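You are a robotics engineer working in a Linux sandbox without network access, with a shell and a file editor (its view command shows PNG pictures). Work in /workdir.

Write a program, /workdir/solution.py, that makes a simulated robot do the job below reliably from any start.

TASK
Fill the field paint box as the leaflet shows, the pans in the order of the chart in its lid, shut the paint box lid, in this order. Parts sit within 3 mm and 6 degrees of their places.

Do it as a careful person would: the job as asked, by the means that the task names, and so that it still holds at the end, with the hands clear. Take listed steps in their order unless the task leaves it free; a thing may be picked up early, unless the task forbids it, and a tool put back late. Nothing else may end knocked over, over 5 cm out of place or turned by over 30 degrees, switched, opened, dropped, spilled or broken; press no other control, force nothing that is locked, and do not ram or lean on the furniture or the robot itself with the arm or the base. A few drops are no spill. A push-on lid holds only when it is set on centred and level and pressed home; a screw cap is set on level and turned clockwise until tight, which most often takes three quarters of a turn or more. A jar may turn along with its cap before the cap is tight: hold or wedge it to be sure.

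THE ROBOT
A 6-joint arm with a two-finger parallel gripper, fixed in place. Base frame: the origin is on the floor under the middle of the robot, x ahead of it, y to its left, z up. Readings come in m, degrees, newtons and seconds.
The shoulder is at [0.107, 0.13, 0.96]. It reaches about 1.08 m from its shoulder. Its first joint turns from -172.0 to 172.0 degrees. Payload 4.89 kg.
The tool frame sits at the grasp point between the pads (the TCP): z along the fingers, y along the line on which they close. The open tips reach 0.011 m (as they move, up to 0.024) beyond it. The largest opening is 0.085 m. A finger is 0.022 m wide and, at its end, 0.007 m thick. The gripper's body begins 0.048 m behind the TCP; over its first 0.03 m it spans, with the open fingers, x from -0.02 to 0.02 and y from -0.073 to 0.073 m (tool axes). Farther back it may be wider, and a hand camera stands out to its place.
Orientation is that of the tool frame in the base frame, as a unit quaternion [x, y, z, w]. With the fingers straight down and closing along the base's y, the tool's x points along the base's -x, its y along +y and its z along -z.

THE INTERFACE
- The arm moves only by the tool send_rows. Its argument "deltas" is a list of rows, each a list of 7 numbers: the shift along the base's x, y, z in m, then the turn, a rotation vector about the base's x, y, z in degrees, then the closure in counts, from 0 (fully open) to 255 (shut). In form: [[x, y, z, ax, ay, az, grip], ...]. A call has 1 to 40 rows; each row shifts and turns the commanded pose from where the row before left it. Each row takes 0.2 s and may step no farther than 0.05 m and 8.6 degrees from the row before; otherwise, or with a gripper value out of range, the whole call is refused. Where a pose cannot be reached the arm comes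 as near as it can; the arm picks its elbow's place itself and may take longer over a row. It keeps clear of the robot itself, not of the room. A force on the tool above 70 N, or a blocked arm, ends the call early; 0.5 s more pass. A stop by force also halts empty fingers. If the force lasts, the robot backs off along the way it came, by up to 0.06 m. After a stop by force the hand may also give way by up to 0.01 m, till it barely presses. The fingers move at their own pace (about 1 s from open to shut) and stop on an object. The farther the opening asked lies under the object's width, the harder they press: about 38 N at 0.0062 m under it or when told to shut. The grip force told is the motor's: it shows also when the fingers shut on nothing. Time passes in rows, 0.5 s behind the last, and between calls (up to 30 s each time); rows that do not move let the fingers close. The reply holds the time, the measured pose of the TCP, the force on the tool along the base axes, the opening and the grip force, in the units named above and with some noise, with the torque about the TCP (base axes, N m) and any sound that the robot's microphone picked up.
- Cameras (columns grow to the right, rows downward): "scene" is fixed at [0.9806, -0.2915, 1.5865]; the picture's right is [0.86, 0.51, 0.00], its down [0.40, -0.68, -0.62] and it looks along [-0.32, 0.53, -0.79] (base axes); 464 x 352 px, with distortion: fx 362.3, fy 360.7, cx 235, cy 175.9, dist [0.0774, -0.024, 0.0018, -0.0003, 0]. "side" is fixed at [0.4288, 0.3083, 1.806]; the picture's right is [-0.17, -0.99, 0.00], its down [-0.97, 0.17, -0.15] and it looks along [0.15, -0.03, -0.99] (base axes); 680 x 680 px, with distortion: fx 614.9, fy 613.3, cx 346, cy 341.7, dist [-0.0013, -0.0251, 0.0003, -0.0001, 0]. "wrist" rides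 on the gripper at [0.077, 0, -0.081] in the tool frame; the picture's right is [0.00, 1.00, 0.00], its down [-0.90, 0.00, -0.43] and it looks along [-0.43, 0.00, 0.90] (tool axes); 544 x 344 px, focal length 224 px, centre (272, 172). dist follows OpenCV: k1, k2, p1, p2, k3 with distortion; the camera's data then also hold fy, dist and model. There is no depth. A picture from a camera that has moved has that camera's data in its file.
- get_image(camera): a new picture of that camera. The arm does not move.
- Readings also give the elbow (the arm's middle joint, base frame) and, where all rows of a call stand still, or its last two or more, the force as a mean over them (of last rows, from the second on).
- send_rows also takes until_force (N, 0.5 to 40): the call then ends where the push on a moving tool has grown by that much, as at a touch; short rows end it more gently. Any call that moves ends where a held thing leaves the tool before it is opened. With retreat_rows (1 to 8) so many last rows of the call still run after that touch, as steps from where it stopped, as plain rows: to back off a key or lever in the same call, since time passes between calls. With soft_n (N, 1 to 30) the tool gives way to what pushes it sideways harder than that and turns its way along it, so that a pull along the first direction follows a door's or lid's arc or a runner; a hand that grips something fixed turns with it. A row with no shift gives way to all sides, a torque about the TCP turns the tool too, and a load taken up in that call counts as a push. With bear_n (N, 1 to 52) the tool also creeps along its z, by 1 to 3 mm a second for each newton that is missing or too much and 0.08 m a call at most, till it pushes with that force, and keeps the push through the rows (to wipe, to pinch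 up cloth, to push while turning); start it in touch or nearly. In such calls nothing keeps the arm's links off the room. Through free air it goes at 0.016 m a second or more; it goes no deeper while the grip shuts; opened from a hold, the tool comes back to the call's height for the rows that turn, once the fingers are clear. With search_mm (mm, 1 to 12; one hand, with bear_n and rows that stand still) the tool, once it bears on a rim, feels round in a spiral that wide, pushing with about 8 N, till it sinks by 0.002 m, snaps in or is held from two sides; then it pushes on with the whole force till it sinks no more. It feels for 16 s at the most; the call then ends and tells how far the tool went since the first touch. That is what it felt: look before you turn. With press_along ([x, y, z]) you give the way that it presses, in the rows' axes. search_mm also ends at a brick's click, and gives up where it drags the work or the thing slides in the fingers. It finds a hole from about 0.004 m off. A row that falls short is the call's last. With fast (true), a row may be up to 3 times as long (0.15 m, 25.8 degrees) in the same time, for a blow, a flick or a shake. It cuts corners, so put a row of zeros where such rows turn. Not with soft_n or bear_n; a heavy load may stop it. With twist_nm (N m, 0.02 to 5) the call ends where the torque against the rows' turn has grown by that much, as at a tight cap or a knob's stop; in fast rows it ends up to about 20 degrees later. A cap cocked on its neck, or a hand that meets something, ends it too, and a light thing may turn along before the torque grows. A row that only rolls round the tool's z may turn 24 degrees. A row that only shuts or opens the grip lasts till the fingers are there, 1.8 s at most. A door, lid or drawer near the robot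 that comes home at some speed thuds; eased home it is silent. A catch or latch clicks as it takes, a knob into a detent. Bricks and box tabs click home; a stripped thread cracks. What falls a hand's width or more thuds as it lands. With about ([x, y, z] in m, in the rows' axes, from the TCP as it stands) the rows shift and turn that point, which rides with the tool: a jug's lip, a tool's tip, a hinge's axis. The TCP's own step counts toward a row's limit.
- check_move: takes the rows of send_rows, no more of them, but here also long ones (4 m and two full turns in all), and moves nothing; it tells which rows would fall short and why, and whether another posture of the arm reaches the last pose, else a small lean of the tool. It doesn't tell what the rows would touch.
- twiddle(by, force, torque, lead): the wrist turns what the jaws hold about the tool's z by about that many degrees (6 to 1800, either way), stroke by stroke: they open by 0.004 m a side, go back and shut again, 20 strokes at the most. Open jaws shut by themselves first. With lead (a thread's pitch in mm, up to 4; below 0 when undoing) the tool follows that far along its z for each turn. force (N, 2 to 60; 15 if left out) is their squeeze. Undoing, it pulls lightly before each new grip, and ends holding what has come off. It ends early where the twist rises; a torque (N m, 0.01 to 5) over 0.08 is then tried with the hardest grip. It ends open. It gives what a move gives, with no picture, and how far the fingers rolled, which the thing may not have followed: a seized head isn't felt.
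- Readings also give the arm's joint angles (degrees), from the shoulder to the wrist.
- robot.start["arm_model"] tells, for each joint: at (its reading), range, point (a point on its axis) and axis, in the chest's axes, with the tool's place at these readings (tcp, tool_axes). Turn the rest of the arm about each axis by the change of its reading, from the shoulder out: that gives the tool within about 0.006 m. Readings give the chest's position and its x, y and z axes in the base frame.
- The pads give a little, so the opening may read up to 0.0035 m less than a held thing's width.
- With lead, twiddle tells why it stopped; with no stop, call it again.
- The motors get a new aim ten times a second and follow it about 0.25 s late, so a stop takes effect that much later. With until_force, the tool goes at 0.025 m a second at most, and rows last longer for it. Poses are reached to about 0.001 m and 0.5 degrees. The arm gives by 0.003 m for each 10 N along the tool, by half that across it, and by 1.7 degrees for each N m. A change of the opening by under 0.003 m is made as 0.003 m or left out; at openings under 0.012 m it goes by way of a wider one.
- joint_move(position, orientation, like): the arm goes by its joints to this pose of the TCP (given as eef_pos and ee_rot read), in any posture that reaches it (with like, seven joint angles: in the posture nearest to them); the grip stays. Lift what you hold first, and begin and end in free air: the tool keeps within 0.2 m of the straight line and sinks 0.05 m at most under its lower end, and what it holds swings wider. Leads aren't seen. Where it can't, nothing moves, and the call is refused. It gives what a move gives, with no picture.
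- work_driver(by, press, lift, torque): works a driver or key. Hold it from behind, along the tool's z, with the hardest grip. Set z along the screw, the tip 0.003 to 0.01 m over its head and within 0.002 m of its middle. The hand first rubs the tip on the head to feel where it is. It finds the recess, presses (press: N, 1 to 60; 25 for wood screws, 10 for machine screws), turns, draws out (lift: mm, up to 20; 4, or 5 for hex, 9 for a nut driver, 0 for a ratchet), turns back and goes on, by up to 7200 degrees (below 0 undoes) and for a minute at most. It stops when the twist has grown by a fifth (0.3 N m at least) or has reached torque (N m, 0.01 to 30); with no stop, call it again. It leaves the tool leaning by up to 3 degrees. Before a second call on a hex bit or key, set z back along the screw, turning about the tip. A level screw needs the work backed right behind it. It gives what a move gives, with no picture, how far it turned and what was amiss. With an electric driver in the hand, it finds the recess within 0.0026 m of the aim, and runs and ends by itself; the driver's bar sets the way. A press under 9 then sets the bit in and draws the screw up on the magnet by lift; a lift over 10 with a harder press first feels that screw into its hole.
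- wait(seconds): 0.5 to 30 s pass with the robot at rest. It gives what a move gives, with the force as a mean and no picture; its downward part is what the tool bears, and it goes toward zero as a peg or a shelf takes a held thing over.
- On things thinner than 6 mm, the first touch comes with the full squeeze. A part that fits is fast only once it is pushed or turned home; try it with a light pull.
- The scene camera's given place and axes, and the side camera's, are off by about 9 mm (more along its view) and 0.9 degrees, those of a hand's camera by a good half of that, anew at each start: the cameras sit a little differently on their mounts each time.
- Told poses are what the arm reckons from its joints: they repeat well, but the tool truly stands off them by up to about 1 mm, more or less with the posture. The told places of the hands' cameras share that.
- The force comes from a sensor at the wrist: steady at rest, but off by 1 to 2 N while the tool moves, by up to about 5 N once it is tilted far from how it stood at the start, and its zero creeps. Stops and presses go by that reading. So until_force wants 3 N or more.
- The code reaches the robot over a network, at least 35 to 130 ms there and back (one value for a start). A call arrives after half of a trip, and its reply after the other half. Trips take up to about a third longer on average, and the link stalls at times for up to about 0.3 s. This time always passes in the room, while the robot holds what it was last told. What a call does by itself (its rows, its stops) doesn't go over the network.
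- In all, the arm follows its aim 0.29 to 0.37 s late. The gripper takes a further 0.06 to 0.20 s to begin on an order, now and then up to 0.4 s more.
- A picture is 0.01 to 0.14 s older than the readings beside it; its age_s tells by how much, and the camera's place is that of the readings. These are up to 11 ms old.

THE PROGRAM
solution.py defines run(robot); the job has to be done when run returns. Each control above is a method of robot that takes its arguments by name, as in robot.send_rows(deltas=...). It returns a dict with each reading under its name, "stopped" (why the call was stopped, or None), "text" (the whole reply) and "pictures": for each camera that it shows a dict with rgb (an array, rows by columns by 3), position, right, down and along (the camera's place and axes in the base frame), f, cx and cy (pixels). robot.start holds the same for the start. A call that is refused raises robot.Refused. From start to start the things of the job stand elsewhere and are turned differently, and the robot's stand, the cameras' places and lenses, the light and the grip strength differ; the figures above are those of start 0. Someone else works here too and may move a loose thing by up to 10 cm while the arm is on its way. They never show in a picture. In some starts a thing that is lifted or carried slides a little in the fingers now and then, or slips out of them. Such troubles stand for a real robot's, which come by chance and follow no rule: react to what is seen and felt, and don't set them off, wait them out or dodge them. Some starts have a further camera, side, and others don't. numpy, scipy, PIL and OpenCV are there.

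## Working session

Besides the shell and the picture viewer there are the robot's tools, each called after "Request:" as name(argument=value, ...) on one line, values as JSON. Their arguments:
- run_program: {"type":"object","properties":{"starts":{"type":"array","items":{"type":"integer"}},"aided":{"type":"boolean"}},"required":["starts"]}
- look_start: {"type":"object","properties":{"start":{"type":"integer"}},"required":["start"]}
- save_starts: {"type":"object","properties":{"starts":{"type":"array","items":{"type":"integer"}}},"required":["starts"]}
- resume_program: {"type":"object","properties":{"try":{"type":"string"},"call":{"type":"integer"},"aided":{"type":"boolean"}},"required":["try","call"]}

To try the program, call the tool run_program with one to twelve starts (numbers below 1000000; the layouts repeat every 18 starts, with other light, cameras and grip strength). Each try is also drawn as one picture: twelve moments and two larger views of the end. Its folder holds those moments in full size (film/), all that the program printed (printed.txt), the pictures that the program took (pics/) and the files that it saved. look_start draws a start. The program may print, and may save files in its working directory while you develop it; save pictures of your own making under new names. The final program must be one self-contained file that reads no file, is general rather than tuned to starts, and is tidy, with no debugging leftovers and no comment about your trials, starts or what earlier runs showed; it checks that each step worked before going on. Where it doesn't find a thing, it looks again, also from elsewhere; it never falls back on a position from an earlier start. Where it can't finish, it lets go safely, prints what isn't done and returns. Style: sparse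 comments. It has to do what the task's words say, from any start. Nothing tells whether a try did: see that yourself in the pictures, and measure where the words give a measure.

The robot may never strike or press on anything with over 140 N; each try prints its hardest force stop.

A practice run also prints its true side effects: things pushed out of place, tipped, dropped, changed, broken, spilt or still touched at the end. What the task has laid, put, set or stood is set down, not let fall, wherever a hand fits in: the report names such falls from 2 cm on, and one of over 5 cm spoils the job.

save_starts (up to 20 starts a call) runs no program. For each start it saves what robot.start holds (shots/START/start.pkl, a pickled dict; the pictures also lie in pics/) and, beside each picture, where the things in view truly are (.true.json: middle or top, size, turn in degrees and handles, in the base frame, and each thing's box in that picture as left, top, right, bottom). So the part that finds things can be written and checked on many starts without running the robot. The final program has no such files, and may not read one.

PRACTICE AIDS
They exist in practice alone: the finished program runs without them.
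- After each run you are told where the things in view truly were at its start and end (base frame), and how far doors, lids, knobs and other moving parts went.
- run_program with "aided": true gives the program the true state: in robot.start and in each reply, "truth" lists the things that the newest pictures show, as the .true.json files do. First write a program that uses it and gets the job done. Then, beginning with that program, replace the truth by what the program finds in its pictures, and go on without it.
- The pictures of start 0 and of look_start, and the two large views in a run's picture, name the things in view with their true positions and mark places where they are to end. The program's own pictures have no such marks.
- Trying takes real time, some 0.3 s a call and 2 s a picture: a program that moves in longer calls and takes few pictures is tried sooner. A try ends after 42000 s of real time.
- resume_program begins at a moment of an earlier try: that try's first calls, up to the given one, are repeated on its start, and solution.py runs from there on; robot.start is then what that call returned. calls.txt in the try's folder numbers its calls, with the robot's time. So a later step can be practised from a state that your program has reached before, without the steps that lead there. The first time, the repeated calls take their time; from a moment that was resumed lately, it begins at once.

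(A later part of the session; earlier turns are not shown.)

```bash
cd /workdir && cat src/p8_hand.py
```

```text
# ---------------------------------------------------------------- picking up and setting down

STEEPEST, RELEASE, HOVER, LEAST_LIFT = 66.0, 3.6, 15.0, 12.0
STAGES = [(s * x, y) for s in (-1, 1) for x in range(170, 291, 30) for y in range(-100, 51, 30)]
NUDGES = [(0, 0), (-0.8, 0), (0.8, 0), (0, -0.8), (0, 0.8), (-1.6, 0), (1.6, 0)]
BENDS = sorted(itertools.product((0, 12, -12, 25, -25, 38, -38), (0, 5, -5, 10, -10)),
               key=lambda bend: abs(bend[0]) + 3 * abs(bend[1]))
ATTITUDES = np.array([tool_pose((0, 0, 0), yaw, pitch) @ turn(Z, spin)
                      for yaw in range(0, 360, 10) for pitch in range(0, 66, 5) for spin in range(0, 360, 30)])
DRAG_LENGTH, DRAG_HEIGHT = 35.0, 7.0
SLIDING, IN_FINGERS = (3, 3, 0.05, 0.02, 0.02, 4), (0.3, 2, 2, 4, 1, 1)

Pick = collections.namedtuple("Pick", "T up rise opening cost")
Transfer = collections.namedtuple("Transfer", "grip pick stage")


class Hand:
    """Plans and makes the transfer of one thing, to its seat or to a stage for a new grip."""

    def __init__(self, bench):
        self.bench, self.arm, self.plan = bench, bench.arm, bench.plan
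        self.hold = self.bias = self.taken_at = self.way_back = self.width = self.widths = None
        self.blocked = []

    def effort(self, T):
        stretch, _, roll, _ = self.arm.solve(T)
        return 0.1 * lean(T) + 400 * max(0, stretch[0] - 0.975) + 0.2 * max(0, abs(roll[0]) - 150)

    def way_in(self, thing, T, width):
        """How the fingers can get round the thing to pose T, and away with it; or None."""
        plan, skip = self.plan, [thing]
        if lean(T) > STEEPEST or not self.arm.reaches(T)[0] or plan.room(T, width, skip=skip, fingers=0.5)[0] < 0:
            return None
        load = moved(thing.blocks(), inv(T))
        lift = plan.hover(T, CARRY_HEIGHT, width, load)[2, 3] - T[2, 3]
        ups = [unit(Z - T[2, 1] * T[:3, 1])]
        ups += [-T[:3, 2], unit(ups[0] - T[:3, 2])] * bool(between(ups[0], -T[:3, 2]) > 5)
        for height, up, extra in itertools.product((max(lift, 20), LEAST_LIFT), ups, (16, 10, 6)):
            path = np.array([shift(*d * up / up[2]) @ T for d in np.linspace(0, height, 6)])
            if self.arm.reaches(path, STRETCHED).all():
                room = plan.room(path, width + extra, skip=skip, fingers=0.5).min()
                if room > 0 and plan.room(path[2:], width, load, skip, -0.5).min() > 0:
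                    cost = self.effort(T) - 0.4 * extra - 2 * min(room, 3) + 20 * (height == LEAST_LIFT)
                    return Pick(T, up, height / up[2], width + extra, cost)
        return None

    def way_out(self, thing, goal, hold, width, drops, margin=0.3):
        """The cost of letting go over the goal, and the lowest tool pose for it; or None."""
        for drop in drops:
            T = shift(z=drop) @ goal @ inv(hold)
            path = np.array([shift(z=z) @ T for z in (0, 5, 10, 20, 30)])
            if lean(T) > STEEPEST or not self.arm.reaches(path).all():
                return None
            room = min(self.plan.room(path, gap, skip=[thing], fingers=margin, body=2).min()
                       for gap in (width, width + RELEASE))
            if room > 0:
                return self.effort(T) + 2 * drop - 3 * min(room, 2), T
        return None

    def has_routes(self, thing, grip, pick, goal):
        above, load = shift(*pick.rise * pick.up) @ pick.T, moved(thing.solids, inv(grip.T))
        over = self.plan.hover(shift(z=HOVER + thing.drops[-1]) @ goal @ grip.T, 21, grip.width, load)
        return (self.plan.route(above, over, grip.width, load, [thing]) is not None
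                and self.plan.course(above, pick.opening) is not None)

    def to_seat(self, thing):
        seat, options = self.bench.seat(thing), []
        for grip in thing.grips():
            out = self.way_out(thing, seat, inv(grip.T), grip.width, thing.drops)
            if out:
                cost = grip.cost + out[0] + 0.02 * norm((out[1] @ self.arm.rig.mount)[:2, 3])
                options += [(cost + 0.3 * lean(thing.T @ A @ grip.T), grip, A) for A in thing.alike]
        roll_now, found = self.arm.solve(self.arm.aimed)[2][0], []
        for cost, grip, A in sorted(options, key=lambda o: o[0]):
            pick = self.way_in(thing, thing.T @ A @ grip.T, grip.width) if len(found) < 24 else None
            if pick:
                rolls = self.arm.solve([pick.T, seat @ grip.T])[2]
                cost += pick.cost + 0.01 * (abs(rolls[0] - roll_now) + abs(rolls[1] - rolls[0]))
                found.append((cost, grip, pick))
        return next((Transfer(grip, pick, None) for _, grip, pick in sorted(found, key=lambda f: f[0])[:5]
                     if self.has_routes(thing, grip, pick, seat)), None)

    def stages(self, thing):
        """Free spots on the mat, best first."""
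        others = [b for b in self.bench.obstacles([thing]) if b.corners()[:, 2].max() > 1]
        spots = np.array([(x, y, 5.0) for x, y in STAGES])
        free = np.min([b.distance(spots) for b in others], 0) - norm(thing.half[:2])
        costs = 0.03 * norm(spots - thing.at, axis=1) - np.minimum(free, 45)
        costs += sum(60 * (norm(spots[:, :2] - spot, axis=1) < 45) for spot in self.blocked)
        costs += 600 * np.maximum(0, self.arm.solve([tool_pose(p + 40 * Z, 0) for p in spots])[0] - 0.93)
        return [spots[i, :2] for i in np.argsort(costs) if free[i] > 6][:6]

    def stage_for(self, thing, resting, spots, hold, width, origin):
        """Where, and turned which way, the thing can be set down in that resting pose; or None."""
        def cost(S):
            return self.effort(S @ inv(hold)) + 0.03 * norm(rotvec(S @ inv(origin @ hold)))

        stages = (S for spot in spots for S in sorted((flat(*spot, 0, a) @ resting for a in range(0, 360, 30)), key=cost))
        return next((S for S in stages if self.way_out(thing, S, hold, width, Thing.drops) and self.handy(thing, S)), None)

    def reachable_grips(self, thing, grips, skew, roll):
        """Those grips that have room when the hand is that far askew, each with the tool's pose."""
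        upwards, found = thing.lying()[0][2, :3], []
        for width in {g.width for g in grips}:
            some = [g for g in grips if g.width == width and (45 + 9 * abs(roll)) * g.cost < 2500]
            poses = np.reshape([thing.T @ turn(upwards, skew) @ turn(np.cross(upwards, g.T[:3, 1]), roll) @ g.T
                                for g in some], (-1, 4, 4))
            near = np.flatnonzero(self.arm.reaches(poses)) if some else []
            if len(near):
                room = self.plan.room(poses[near], width + 6, skip=[thing], fingers=0.5)
                found += [(some[i], poses[i]) for i in near[room > 0]]
        return found

    def to_stage(self, thing):
        """A transfer to a free spot on the mat, from where the thing is nearer to being stowed."""
        spots, loose = self.stages(thing), [g for g in thing.loose_grips() if lean(thing.T @ g.T) < STEEPEST]
        for bend in BENDS if thing.skews else BENDS[:1]:
            reachable = self.reachable_grips(thing, loose, *bend)
            for resting in thing.restings():
                options = [(g.cost + 0.006 * (lean(T) ** 2 + lean(resting @ g.T) ** 2), g, T) for g, T in reachable
                           if lean(resting @ g.T) < STEEPEST - 2]
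                tries = 0
                for _, grip, T in sorted(options, key=lambda o: o[0]):
                    if any(bend):
                        grip = grip._replace(width=2 * thing.half @ abs(T[:3, 1] @ thing.T[:3, :3]))
                    hand = moved(finger_blocks(grip.width) + HAND_BODY, resting @ grip.T)
                    pick = lowest(hand) > -1 and self.way_in(thing, T, grip.width)
                    if pick:
                        stage = self.stage_for(thing, resting, spots, inv(grip.T), grip.width, T)
                        if stage is not None and self.has_routes(thing, grip, pick, stage):
                            return Transfer(grip, pick, stage)
                        tries += 1
                        if tries == 4:
                            break
        return None

    def handy(self, thing, stage):
        """Whether the next grip will have room there."""
        there = type(thing)(stage)
        if type(thing) is Pan and there.upper_face:
            return True
        level = shift(*there.at) @ there.lying()[0]
        poses = np.array([level @ A @ g.T for g in thing.grips()[:2] for A in thing.alike[:12]])
        return (self.arm.reaches(poses, 0.985)
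                & (self.plan.room(poses, thing.grips()[0].width + 16, skip=[thing]) > 0)).any()

    def take(self, thing, transfer, views):
        """Check that the thing is still there, grip it and lift it."""
        arm, pick, screens = self.arm, transfer.pick, self.bench.screens()
        if not self.plan.travel(shift(*pick.rise * pick.up) @ pick.T, pick.opening):
            raise Trouble("there is no way to it")
        view, again = arm.look(), copy.copy(thing)
        if not thing.level:
            again.refine([view, *views], screens, (2, 2, 2, 2, 2, 2))
        again.refine([view], screens, SLIDING)
        log("pregrasp", again.fit, again.at - thing.at, rotvec(again.T @ inv(thing.T)))
        if again.fit < thing.sure - 0.2 or norm(again.at - thing.at) > 6:
            raise Trouble("it is not where it was")
        spin = rotvec(again.T @ inv(thing.T))[2]
        T, thing.T = shift(*again.at) @ turn(Z, spin) @ shift(*-thing.at) @ pick.T, again.T
        self.way_back = shift(*pick.rise * pick.up) @ T
        if not (arm.settle(shift(*min(HOVER, pick.rise) * pick.up) @ T, 0.7) and arm.move(T, stride=3, until_force=TOUCH)):
            raise Trouble("the fingers met something")
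        self.close_on(thing, transfer.grip.width)
        if not self.holding():
            arm.grip(pick.opening)
            raise Trouble("the grip did not hold")
        thing.held, thing.stowed = True, False
        self.learn_hold(thing)
        self.taken_at = thing.T
        if not arm.move(self.way_back, stride=8):
            raise Trouble("it could not be lifted")
        self.way_back = None

    def close_on(self, thing, width):
        """Shut the fingers; a thing that is taken askew may turn square to them."""
        arm = self.arm
        across = thing.T[:3, :3].T @ arm.pose[:3, 1]
        square = np.eye(3)[abs(across).argmax()] * np.sign(across)
        least = min(width, 2 * thing.half @ abs(square)) if thing.skews else width
        arm.grip(least - thing.squeeze)
        log("gripped", arm.gap, arm.squeeze, arm.force, width, least)
        self.width, self.widths = width, (max(arm.opening - 1.5, 0.5 * least), width + 3)
        if thing.skews and arm.gap < least + 1.5:
            self.width, thing.T = least, thing.T @ swing(square, across)

    def holding(self):
        return self.arm.squeeze > 1.5 and self.widths[0] < self.arm.gap < self.widths[1]

    def fit_held(self, thing, view, hold, slack, doubt=0.2):
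        """The thing's place in the fingers according to the view, or None."""
        tool, other = self.arm.pose, copy.copy(thing)
        other.T = tool @ hold
        other.refine([view], moved(finger_blocks(self.arm.gap), tool), slack, (6, 3, 2, 2), flat(0, 0, 0, bearing(tool[:3, 1])))
        log("held", other.fit, (inv(tool) @ other.T - hold)[:3, 3], rotvec(inv(tool) @ other.T @ inv(hold)), self.arm.gap, self.arm.squeeze)
        return inv(tool) @ other.T if other.fit > thing.sure - doubt else None

    def learn_hold(self, thing):
        """Before the thing is lifted, see how it looks in the fingers; slides are judged against that."""
        view, hold = self.arm.look(), inv(self.arm.pose) @ thing.T
        self.hold = shift(y=-hold[1, 3]) @ hold
        shoved = self.fit_held(thing, view, self.hold, (0.3, 3, 0.05, 0.02, 0.02, 1), -0.1)
        if shoved is not None and norm((shoved - self.hold)[:3, 3]) > 1.5:
            self.hold = shoved
        seen = self.fit_held(thing, view, self.hold, IN_FINGERS)
        self.bias = np.eye(4) if seen is None else inv(seen) @ self.hold
        thing.T = self.arm.pose @ self.hold

    def see_held(self, thing):
        """A view in which the thing's place in the fingers is checked."""
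        view = self.arm.look()
        if not self.holding():
            raise Trouble("it slipped out")
        before = self.hold @ inv(self.bias)
        seen = self.fit_held(thing, view, before, IN_FINGERS)
        if seen is not None:
            sight = unit((before - self.arm.rig.mount)[:3, 3])
            change = norm(np.cross((seen - before)[:3, 3], sight)), norm(rotvec(seen @ inv(before)))
            if np.greater(change, thing.tremor).any():
                self.hold = seen @ self.bias
                log("SLID")
        thing.T = self.arm.pose @ self.hold
        return view

    def release_pose(self, thing, grip, stage):
        """The tool's pose for letting go, and the thing's after that. A slight tilt is left to right itself."""
        if stage is None:
            goal, drops = self.bench.seat(thing) @ shift(thing.lead), thing.drops
        else:
            goal, drops = stage, Thing.drops + (4.5, 6.0, 8.0)
        held = goal @ grip.T @ self.hold
        goal = min((goal @ A for A in thing.alike), key=lambda G: norm(rotvec(held @ inv(G))))
        if stage is not None:
            goal = flat(*goal[:3, 3], rotvec(held @ inv(goal))[2]) @ attitude(goal)
        tilt = rotvec(held @ inv(goal)) * (1, 1, 0)
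        for margin, allowed in itertools.product((0.3, -0.7, -2), (thing.tremor[1], 10 if stage is None else 25)):
            G = shift(*goal[:3, 3]) @ turn(unit(tilt), min(norm(tilt), allowed)) @ attitude(goal)
            G = shift(z=lowest(moved(thing.solids, goal)) - lowest(moved(thing.solids, G))) @ G
            out = self.way_out(thing, G, self.hold, self.width, drops, margin)
            if out:
                log("drop", (out[1] @ self.hold)[2, 3] - goal[2, 3], margin, tilt)
                return out[1], goal
        raise Trouble("it sits badly in the fingers")

    def put(self, thing, grip, stage):
        """Carry the held thing to the stage, or else to its seat, lower it and let go."""
        arm, load = self.arm, moved(thing.solids, self.hold)
        T, goal = self.release_pose(thing, grip, stage)
        above = self.plan.hover(shift(z=HOVER) @ T, 21, self.width, load)
        way = self.plan.route(arm.aimed, above, self.width, load)
        if way is None:
            raise Trouble("there is no way to carry it")
        self.plan.follow(way, self.width, load)
        for nudge in NUDGES if stage is None else NUDGES[:1]:
            view = self.see_held(thing)
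            if stage is None:
                self.bench.track(view)
            T, goal = self.release_pose(thing, grip, stage)
            T, entry = shift(*nudge) @ T, thing.entry - ((T @ self.hold)[2, 3] - goal[2, 3])
            self.way_back = shift(z=HOVER) @ T
            if self.lower(T, entry) < (np.clip(entry - 1.5, 1.2, 2.2) if stage is None else 5.5):
                break
            arm.move(self.way_back, above, stride=8)
        else:
            self.blocked.append(goal[:2, 3])
            raise Trouble("it does not go down")
        arm.grip(max(arm.gap, self.width) + RELEASE + 0.6)
        thing.held, thing.T, self.way_back = False, goal, None
        arm.move(shift(z=30) @ T, stride=8)

    def lower(self, T, entry):
        """Go down to T, which lies entry below where the thing may catch. Gives how far above it was held up."""
        arm = self.arm
        touched = not arm.settle(shift(z=max(entry, 0) + 2.5) @ T)
        if not touched:
            arm.move(arm.aimed, rest=4)
            free = arm.force
            touched = not arm.move(T, stride=1.2, rest=5, until_force=TOUCH) or arm.force[2] > free[2] + 2
            log("down", touched, arm.force - free, (arm.pose - T)[:3, 3], entry)
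        short = arm.pose[2, 3] - T[2, 3]
        if touched:
            arm.move(shift(z=short + 0.4) @ T)
        if not self.holding():
            raise Trouble("it slipped out")
        return short * touched

    def stroke(self, T, way, gap, height):
        """From that height over T, press lightly on what lies under the finger tip, and draw it that way."""
        arm = self.arm
        if not self.plan.travel(shift(z=height) @ T, gap):
            raise Trouble("there is no way to it")
        self.way_back = shift(z=height) @ T
        arm.settle(shift(z=4) @ T)
        if any(push > 2.5 for push in arm.creep(T, 2.5, 0.5, 3.5)):
            log("stroke", way, arm.pose[2, 3] - T[2, 3], arm.force, gap, lean(T))
            arm.move(shift(*way) @ arm.aimed, stride=max(0.8, norm(way) / 20), until_force=12)
        arm.move(shift(z=3) @ arm.aimed, stride=0.8)
        arm.move(shift(z=height - 3) @ arm.aimed, stride=8)
        self.way_back = None

    def nudge(self, rod, seat):
        """Roll or draw a rod towards the middle of its bay."""
        off = apply(inv(seat), rod.at)
        way = np.clip(-off[1] * rod.gearing, -8, 8) * Y if abs(off[1]) > abs(off[0]) else -off[0] * X
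        start = off * (1, 1, 0) + rod.crest - way / 4
        start[1] = max(start[1], -2.6 - min(way[1], 0))
        poses = [seat @ tool_pose(start + tip_reach(0) * Z, yaw) for yaw in (0, 180)]
        self.stroke(min(poses, key=lambda T: abs(self.arm.solve(T)[2][0])), way, 0, HOVER + 3)

    def ease(self, poses, gap, thing):
        """For each pose, the least of its margins in room, in reach and in roll."""
        stretch, _, roll, _ = self.arm.solve(poses)
        ease = np.minimum(1000 * (STRETCHED - stretch), ROLL_LIMIT - abs(roll))
        if ease.max() > 0:
            ease[ease > 0] = np.minimum(ease[ease > 0], self.plan.room(poses[ease > 0], gap, skip=[thing]))
        return ease

    def drags(self, thing, gap):
        """The strokes by which one finger tip can draw the thing along, each with its merit."""
        poses, solids = ATTITUDES.copy(), moved(thing.blocks(), shift(z=1.5))
        corners = poses[:, :3, :3] @ np.vstack([b.corners() for b in finger_blocks(gap)]).T
        crest = np.r_[thing.at[:2], 2 * thing.at[2] - thing.lowest]
        poses[:, :3, 3] = crest - corners[np.arange(len(poses)), :, corners[:, 2].argmin(1)]
        ease = np.minimum(*[self.ease(shift(z=z) @ poses, gap, thing) for z in (0, DRAG_HEIGHT)])
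        for way in DRAG_LENGTH * ring(1, 0, count=24)[:, :3]:
            steps = np.array([shift(*k * way) for k in np.linspace(0.25, 1, 4)])
            if (clearance(steps, solids, self.bench.obstacles([thing])).min() > 0
                    and min(self.bench.levels(thing.at + way)) >= min(self.bench.levels(thing.at))):
                for i in np.argsort(-ease)[:min(8, (ease > 0).sum())]:
                    later = self.ease(np.r_[steps, steps[-1:] @ shift(z=DRAG_HEIGHT)] @ poses[i], gap, thing)
                    if later.min() > 0:
                        outwards = abs(thing.at[0] + way[0]) - abs(thing.at[0])
                        yield later[-1] + min(ease[i], 6) + 0.2 * outwards, poses[i], way, gap

    def drag(self, thing):
        """Draw a thing that cannot be gripped to where the hand has more room."""
        options = sorted((d for gap in (WIDEST, WIDEST / 2) for d in self.drags(thing, gap)), key=lambda d: -d[0])
        for _, T, way, gap in options[:12:2]:
            if self.plan.course(shift(z=DRAG_HEIGHT) @ T, gap):
                self.stroke(T, way, gap, DRAG_HEIGHT)
                thing.T = shift(*way) @ thing.T
                return
        raise Trouble("it cannot be gripped")

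    def recover(self):
        """After a failed step: get clear, and set down what is still held."""
        arm, thing = self.arm, next((t for t in self.bench.things if t.held), None)
        for _ in range(4):
            back, self.way_back = self.way_back, None
            arm.move(arm.aimed if back is None else back, stride=8)
            if not (thing and thing.held and self.holding()):
                break
            try:
                self.see_held(thing)
                resting = shift(z=thing.lying()[1]) @ thing.lying()[0]
                stage = self.stage_for(thing, resting, self.stages(thing), self.hold, self.width, arm.pose)
                self.put(thing, Grip(inv(self.hold), self.width, 0), self.taken_at if stage is None else stage)
            except Trouble as trouble:
                log("TROUBLE in recover", trouble)
        if thing and thing.held:
            if self.holding():
                self.let_go(thing)
            thing.held, thing.T = False, arm.pose @ self.hold
            thing.T[2, 3] = max(self.bench.levels(thing.at)) + thing.rise
            self.bench.last_seen[type(thing), thing.colour] = thing.at
            way = self.plan.route(arm.aimed, self.plan.hover(arm.aimed, 45, arm.gap), arm.gap, skip=[thing])
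            arm.move(*way or [arm.aimed], stride=8)

    def let_go(self, thing):
        """Lower the thing onto whatever is below, and open."""
        arm = self.arm
        arm.move(shift(z=-MAT_THICK - lowest(moved(thing.solids, arm.pose @ self.hold))) @ arm.aimed,
                 stride=2, until_force=TOUCH)
        arm.grip(max(arm.gap, self.width) + RELEASE + 0.6)
```

```bash
cd /workdir && cat src/p9_job.py src/p6_plan.py
```

```text
# ---------------------------------------------------------------- the job

STEPS = [(Holder, None), *[(Pan, k) for k in range(len(CELLS))], (Cup, None), (Sponge, None), (Brush, None), (Tube, None)]
CENTRED, NEAR_ENOUGH, TOLERANCE, STRAIGHT_ENOUGH = 1.4, 2.4, 3.0, 5.0
FORK, LAST_ANGLE, FIRM_PRESS, HARDEST_PRESS, CLEAR_HEIGHT = 34.0, 5.7, 12.0, 48.0, 150.0


def name_of(kind, colour):
    return kind.name if colour is None else f"{kind.name} {colour + 1}"


class Job:
    def __init__(self, robot):
        self.arm = Arm(robot)
        self.bench = Bench(self.arm)
        self.hand, self.shut = Hand(self.bench), False

    def sits_well(self, thing):
        distance, angle = thing.misfit(self.bench.seat(thing))
        return thing.fit > thing.sure - 0.2 and distance < NEAR_ENOUGH and angle < STRAIGHT_ENOUGH

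    def gauge(self, thing, view):
        bench, thing.stowed = self.bench, True
        bench.track(view)
        thing.gauge(view, bench.screens(), bench.seat(thing))
        thing.stowed = self.sits_well(thing)
        log("verify", thing.fit, thing.at - bench.seat(thing)[:3, 3], thing.misfit(bench.seat(thing)))

    def view_down(self, target, distance):
        view = self.bench.look_at(target, distance, lambda d: 200 * abs(d[1]) + 100 * abs(d[0]))
        if view is None:
            raise Trouble("there is no view of the box")
        return view

    def centre(self, rod):
        """Measure a rod in its bay, and nudge it until it lies in the middle."""
        for nudges_left in range(5, -1, -1):
            self.gauge(rod, self.view_down(self.bench.seat(rod)[:3, 3], 150))
            seat = self.bench.seat(rod)
            rod.stowed = rod.fit > rod.sure and rod.in_bay(seat)
            if not rod.stowed or not nudges_left or rod.misfit(seat)[0] < CENTRED + 0.2 * (5 - nudges_left):
                break
            self.hand.nudge(rod, seat)

    def neighbours(self, thing):
        """The loose things that may be in the fingers' way, nearest first."""
        gaps = {t: clearance(np.eye(4)[None], thing.blocks(), t.blocks(), 60)[0]
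                for t in self.bench.things if t is not thing and not t.stowed}
        return sorted((t for t in gaps if gaps[t] < 35), key=gaps.get)

    def advance(self, thing, views):
        """One transfer that brings the thing to its seat, or nearer to that."""
        hand, named = self.hand, type(thing) is not Pan or thing.colour is not None
        if isinstance(thing, Rod) and thing.in_bay(self.bench.seat(thing)):
            return self.centre(thing)
        thing.stowed = named and self.sits_well(thing)
        if thing.stowed:
            return
        transfer = named and hand.to_seat(thing)
        for other in () if transfer else [thing, *self.neighbours(thing)]:
            transfer = hand.to_stage(other)
            if transfer:
                thing = other
                break
        if not transfer:
            return hand.drag(thing)
        log("plan", thing.name, thing.colour, lean(transfer.pick.T), transfer.grip.width, transfer.pick.opening, transfer.stage is not None and transfer.stage[:3, 3])
        hand.take(thing, transfer, views)
        hand.put(thing, transfer.grip, transfer.stage)
        if transfer.stage is None and isinstance(thing, Rod):
            self.centre(thing)
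        elif transfer.stage is None:
            self.arm.grip(min(self.arm.gap + 20, 55))
            self.gauge(thing, self.arm.look())

    def stow(self, kind, colour):
        troubles = collections.Counter()
        for _ in range(16):
            try:
                thing, views = self.bench.inspect(kind, colour)
                log("==", kind.name, colour, thing and (thing.colour, thing.at, thing.fit, thing.seen, thing.level, between(thing.T[:3, 2], Z)))
                if thing and thing.colour in (colour, None):
                    self.advance(thing, views)
                    if thing.stowed:
                        return
            except Trouble as trouble:
                log("TROUBLE", trouble)
                self.hand.recover()
                troubles[str(trouble)] += 1
                if max(troubles.values()) == 5:
                    break
        log("TROUBLE gave up")
        print(f"The {name_of(kind, colour)} could not be stowed:", "; ".join(troubles) or "it does not sit in its place")

    def fork_pose(self, angle, yaw):
        """The open fingers astride the lid's free edge."""
        edge_middle = apply(self.bench.box @ lid_pose(angle), (0, 19 - 2 * BOX_Y, LID_DEPTH / 2))
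        return (shift(*edge_middle) @ attitude(self.bench.box) @ turn(X, np.clip(80 - angle, 0, 40))
                @ tool_pose((0, 0, 0), yaw) @ shift(z=-tip_reach(FORK)))

    def lower_lid(self):
        """Push the lid over its dead point, and let it down on the front finger."""
        arm, bench = self.arm, self.bench
        ways = [[self.fork_pose(a, yaw) for a in np.linspace(bench.lid_angle, LAST_ANGLE, 40)] for yaw in (0, 180)]
        way = min(ways, key=lambda w: abs(arm.solve(w)[2]).max())
        if not bench.plan.travel(shift(z=40) @ way[0], FORK):
            raise Trouble("there is no way to the lid")
        if arm.move(way[0], stride=5, until_force=TOUCH) and arm.send(way, until_force=10):
            arm.move(shift(y=-16) @ way[-1], stride=2)
            arm.move(shift(y=-26, z=45) @ way[-1])
        else:
            arm.move(arm.aimed @ shift(z=-50), stride=5)

    def lid_is_open(self):
        """Whether the chart still shows where it did."""
        lid = self.bench.lid
        view = self.bench.look_at(apply(lid, SWATCHES.mean(0) - 40 * Z), 220, lambda d: 2 * between(d, 1.5 * Z - Y))
        if view is None:
            raise Trouble("there is no view of the lid")
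        found = align(lambda x: [inv(view.pose) @ lid @ twist(x)], [(view, LID)], (3, 3, 3, 1, 1, 1))[1]
        log("lid open", share(found, 40))
        return share(found, 40) > 0.45

    def press_lid(self):
        """Press on the lid's front until its catch has clicked and it sinks no more."""
        arm, clicked, self.bench.lid_angle = self.arm, False, 0.0
        tops = [self.bench.box @ tool_pose((0, 12 - BOX_Y, BOX_TOP + LID_DEPTH + tip_reach(0)), yaw) for yaw in (0, 180)]
        top = min(tops, key=lambda T: abs(arm.solve(T)[2][0]))
        if not self.bench.plan.travel(shift(z=30) @ top, 0):
            raise Trouble("there is no way to the lid")
        for push in arm.creep(top, 12, 1.5, 18):
            clicked |= "click" in arm.heard
            log("press", 0, arm.pose[2, 3] - top[2, 3], push, arm.heard)
            if push > (FIRM_PRESS if clicked else HARDEST_PRESS) or arm.pose[2, 3] < top[2, 3] - 3:
                break
        self.shut = -3 < arm.pose[2, 3] - top[2, 3] < (2.2 if clicked else 1.0)
        arm.move(shift(z=CLEAR_HEIGHT) @ top)

    def shut_lid(self):
        is_open = True
        for _ in range(3):
            if is_open:
                self.lower_lid()
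                is_open = self.lid_is_open()
            if not is_open:
                self.press_lid()
            if self.shut:
                return

    def check_box(self):
        """Look over all that has been stowed."""
        bench = self.bench
        views = [self.view_down((x, -15, 10), 170) for x in (-45, 55)]
        for view in views:
            bench.track(view)
        for thing in bench.things:
            if thing.stowed and type(thing) is not Holder:
                thing.gauge(min(views, key=lambda v: norm(v.eye - thing.at)), bench.screens(), bench.seat(thing))
                thing.stowed = self.sits_well(thing)
                log("final", thing.name, thing.colour, thing.fit, thing.at - bench.seat(thing)[:3, 3], thing.stowed)
        log("box", bench.box[:3, 3], rotvec(bench.box))

    def steps_left(self):
        things = [self.bench.get(*step) for step in STEPS]
        return [step for step, thing in zip(STEPS, things) if not (thing and thing.stowed)]

    def fill(self):
        for step in self.steps_left():
            self.stow(*step)
            if STEPS[0] in self.steps_left():
                raise Trouble("the holder is not in the box")

    def work(self):
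        self.bench.take_stock()
        log("stock", len(self.bench.things), self.bench.leaflet.T[:3, 3])
        self.fill()
        self.check_box()
        self.fill()
        if not self.steps_left():
            self.shut_lid()

    def report(self):
        undone = [name_of(*step) for step in self.steps_left()]
        undone += [f"centring the {t.name}" for t in self.bench.things
                   if t.stowed and t.misfit(self.bench.seat(t))[0] > TOLERANCE]
        undone += ["shutting the lid"] * (not self.shut)
        print(f"Not done: {', '.join(undone)}." if undone else "The box is filled and shut.")


def run(robot):
    job = Job(robot)
    try:
        job.work()
    except (Trouble, robot.Refused) as trouble:
        print("Stopped:", trouble)
        job.hand.recover()
    job.report()

# ---------------------------------------------------------------- planning

CARRY_HEIGHT, AMPLE, TIGHTEST = 30.0, 7.0, 0.3
SIDE, NEAR, BEHIND = 225.0, -30.0, 215.0
DETOURS = [[], [(0, -60)]] + [[(s * SIDE, y) for y in ys] for s in (-1, 1)
                              for ys in ([NEAR], [BEHIND], [NEAR, BEHIND], [BEHIND, NEAR])]


class Planner:
    """Checks poses and routes against the blocks that obstacles() gives."""

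    def __init__(self, arm, obstacles):
        self.arm, self.obstacles = arm, obstacles

    def room(self, poses, gap, load=(), skip=(), fingers=1.0, body=2.5):
        """For each pose, the least gap to an obstacle beyond the given margins."""
        poses, obstacles = np.reshape(poses, (-1, 4, 4)), self.obstacles(skip)
        links = self.arm.solve(poses)[3]
        gaps = [clearance(poses, [*finger_blocks(gap), *load], obstacles) - fingers,
                clearance(poses, HAND_BODY, obstacles) - body]
        gaps += [b.distance(links).min(1) - 72 for b in obstacles if b.half.max() > 60]
        return np.min(gaps, 0)

    def hover(self, T, height, gap, load=()):
        """T, raised until the fingers and their load are at that height or above."""
        return shift(z=max(0.0, height - lowest(moved([*finger_blocks(gap), *load], T)))) @ T

    def routes(self, start, goal, gap, load):
        for height, detour in itertools.product((CARRY_HEIGHT, 38, 60, 100, 175, 240), DETOURS):
            a, b = self.hover(start, height, gap, load), self.hover(goal, height, gap, load)
            places = np.array([a[:3, 3], *[(x, y, max(a[2, 3], b[2, 3])) for x, y in detour], b[:3, 3]])
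            legs = norm(np.diff(places, axis=0), axis=1)
            cost = legs.sum() + (8 if load else 1) * (a[2, 3] - start[2, 3] + b[2, 3] - goal[2, 3])
            turning = self.arm.glide([a, b])
            shares = np.cumsum(legs)[:-1] / max(legs.sum(), 1)
            for extra, parts in enumerate([shares, 0 * shares, 0 * shares + 1][:3 if detour else 1]):
                vias = [frame(p, *turning[min(int(k * len(turning)), len(turning) - 1), :3, :3].T) if k
                        else frame(p, *a[:3, :3].T) for p, k in zip(places[1:-1], parts)]
                yield cost + 20 * extra, [start, a, *[self.hover(v, height, gap, load) for v in vias], b, goal]
            if detour:
                vias = [frame(p, *a[:3, :3].T) for p in places[1:-1]]
                vias += [frame(p, *b[:3, :3].T) for p in places[-2:-1]]
                yield cost + 80, [start, a, *[self.hover(v, height, gap, load) for v in vias], b, goal]

    def within_reach(self, T):
        """T, drawn towards the robot as far as needed."""
        inwards = unit((apply(inv(self.arm.rig.work), self.arm.kinematics.shoulder) - T[:3, 3]) * (1, 1, 0))
        tries = np.array([shift(*d * inwards) @ T for d in range(0, 300, 10)])
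        return tries[np.argmax(self.arm.solve(tries)[0] < 0.99)]

    def route(self, start, goal, gap, load=(), skip=()):
        """Waypoints from start to goal, or None."""
        lifts = [shift(z=z) @ start for z in (0, 3, 6, 12, 24)]
        *rooms, at_goal = self.room([*lifts, goal], gap, load, skip, 0, 0)
        if min(max(rooms), at_goal) <= TIGHTEST:
            return None
        k = np.argmax(np.greater(rooms, TIGHTEST))
        hand = gap, load, skip, min(AMPLE, rooms[k] - 0.5, at_goal - 0.5)
        way = self.plain_route(lifts[k], goal, *hand)
        if way is None:
            out, into = self.escape(lifts[k], *hand), self.escape(goal, *hand)
            if out and into and len(out + into) > 2:
                way = self.plain_route(out[-1], into[-1], *hand)
                way = way and out[1:] + way + into[-2::-1]
        return way and [lifts[k]] * bool(k) + way

    def plain_route(self, start, goal, gap, load, skip, margin):
        """The shortest of the usual routes; away from its ends, it needs more than the margin."""
        def margins(poses):
            away = np.minimum(*[norm(poses[:, :3, 3] - T[:3, 3], axis=1) for T in (start, goal)])
            return np.clip(margin + 0.1 * (away - 30), margin, AMPLE)

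        for _, way in sorted(self.routes(start, goal, gap, load), key=lambda r: r[0]):
            way = [start, *map(self.within_reach, way[1:-1]), goal]
            way = [b for a, b in zip(way, way[1:-1]) if not np.allclose(a, b) and not np.allclose(b, goal)] + [goal]
            paths = (self.arm.glide([start, *way], *step) for step in ((50, 30), (8, 4)))
            if all(self.passes(poses, gap, load, skip, margins(poses)) for poses in paths):
                return way
        return None

    def escape(self, T, gap, load, skip, margin):
        """Waypoints from T, behind the lid or far out, to the open part of the mat; or None."""
        def remoteness(P):
            aside = max(0, BOX_X + 90 - abs(P[0, 3]))
            return aside + 0.5 * (P[1, 3] if aside < 30 else max(P[1, 3], 260))

        if T[1, 3] < BOX_Y:
            return [T]
        tip, steps = T @ shift(z=tip_reach(gap)), np.vstack([np.eye(6, dtype=int), -np.eye(6, dtype=int)])
        queue, ways = [(0.0, (0,) * 6)], {(0,) * 6: [T]}
        while queue and len(ways) < 9000:
            node = heapq.heappop(queue)[1]
            way = ways[node]
            if way[-1][1, 3] < BOX_Y:
                return self.straightened(way, gap, load, skip, margin)
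            nodes = [n for n in map(tuple, node + steps) if n not in ways and 0 <= n[2] < 4]
            if nodes:
                poses = np.array([shift(*tip[:3, 3]) @ twist(np.multiply(n, (8, 8, 6, 4, 4, 5))) @ attitude(tip)
                                  @ shift(z=-tip_reach(gap)) for n in nodes])
                rooms = np.where(self.arm.reaches(poses, STRETCHED), self.room(poses, gap, load, skip, 0, 0), -9)
                for n, P, room in zip(nodes, poses, rooms):
                    ways[n] = way + [P]
                    if room > margin + 0.3:
                        heapq.heappush(queue, (remoteness(P) - 2 * min(room, 10) + 0.3 * len(way), n))
        return None

    def straightened(self, way, gap, load, skip, margin):
        kept = [0]
        while kept[-1] < len(way) - 1:
            i = kept[-1]
            room = min(AMPLE, self.room(way[i:], gap, load, skip, 0, 0).min())
            kept.append(next((j for j in range(len(way) - 1, i + 1, -1) if self.passes(
                self.arm.glide([way[i], way[j]], 6, 3), gap, load, skip, max(margin, room - 0.5))), i + 1))
        return [way[i] for i in kept]

    def passes(self, poses, gap, load, skip, margin):
        stretch, _, roll, _ = self.arm.solve(poses)
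        return (stretch.max() < STRETCHED + 0.0005 and abs(roll).max() < ROLL_LIMIT + 4
                and (self.room(poses, gap, load, skip, 0, 0) > margin).all())

    def course(self, goal, opening):
        """A route for the empty hand and the gap to go with, the present or the given one; or None."""
        arm = self.arm
        for gap in sorted({arm.opening, opening}):
            if gap == arm.opening or self.room(arm.aimed, gap)[0] > 1:
                way = self.route(arm.aimed, goal, gap)
                if way:
                    return way, gap
        return None

    def follow(self, way, gap, load=()):
        """Run along the waypoints, the slower the less room there is."""
        arm, poses = self.arm, []
        for leg in zip([arm.aimed, *way], way):
            pace = np.clip(self.room(arm.glide(leg, 8, 4), gap, load, (), 0, 0).min() / (1.5 * AMPLE), 0.2, 1)
            poses += [*arm.glide(leg, pace * (25 if load else 40), pace * 8), leg[1], leg[1]]
        if not arm.send(poses):
            raise Trouble(f"a move was cut short ({arm.stopped})")

    def travel(self, goal, opening):
        """Bring the empty hand to goal and to that opening. Tells whether there was a way."""
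        course = self.course(goal, opening)
        if course:
            self.arm.grip(course[1])
            self.follow(*course)
            self.arm.grip(opening)
        return bool(course)

    def viewpoints(self, target, distance, gap, screens, wish):
        """Tool poses that show the target in the middle of the picture, best first.

        wish rates the directions from the target to the camera, lower being better.
        """
        arm, poses, costs = self.arm, [], []
        roll_now = arm.solve(arm.aimed)[2][0]
        for yaw, pitch, far in itertools.product(range(0, 360, 15), (-20, -10, 0, 12, 24, 36), (1, 1.25, 1.6)):
            T = tool_pose((0, 0, 0), yaw, pitch)
            camera = T @ arm.rig.mount
            poses.append(shift(*target - far * distance * camera[:3, 2] - camera[:3, 3]) @ T)
            costs.append(0.7 * abs(pitch) + 90 * (far - 1) + wish(-camera[:3, 2]))
        poses = np.array(poses)
        costs = np.array(costs) + 0.08 * abs(arm.solve(poses)[2] - roll_now)
        order = [i for i in np.argsort(costs) if arm.reaches(poses[i], 0.985)[0]]
        for i in order:
            eye = (poses[i] @ arm.rig.mount)[:3, 3]
            if not any(b.hides(target + 18 * RING, eye).any() for b in screens):
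                if self.room(poses[i], gap, fingers=10, body=10)[0] > 0:
                    yield poses[i]
```

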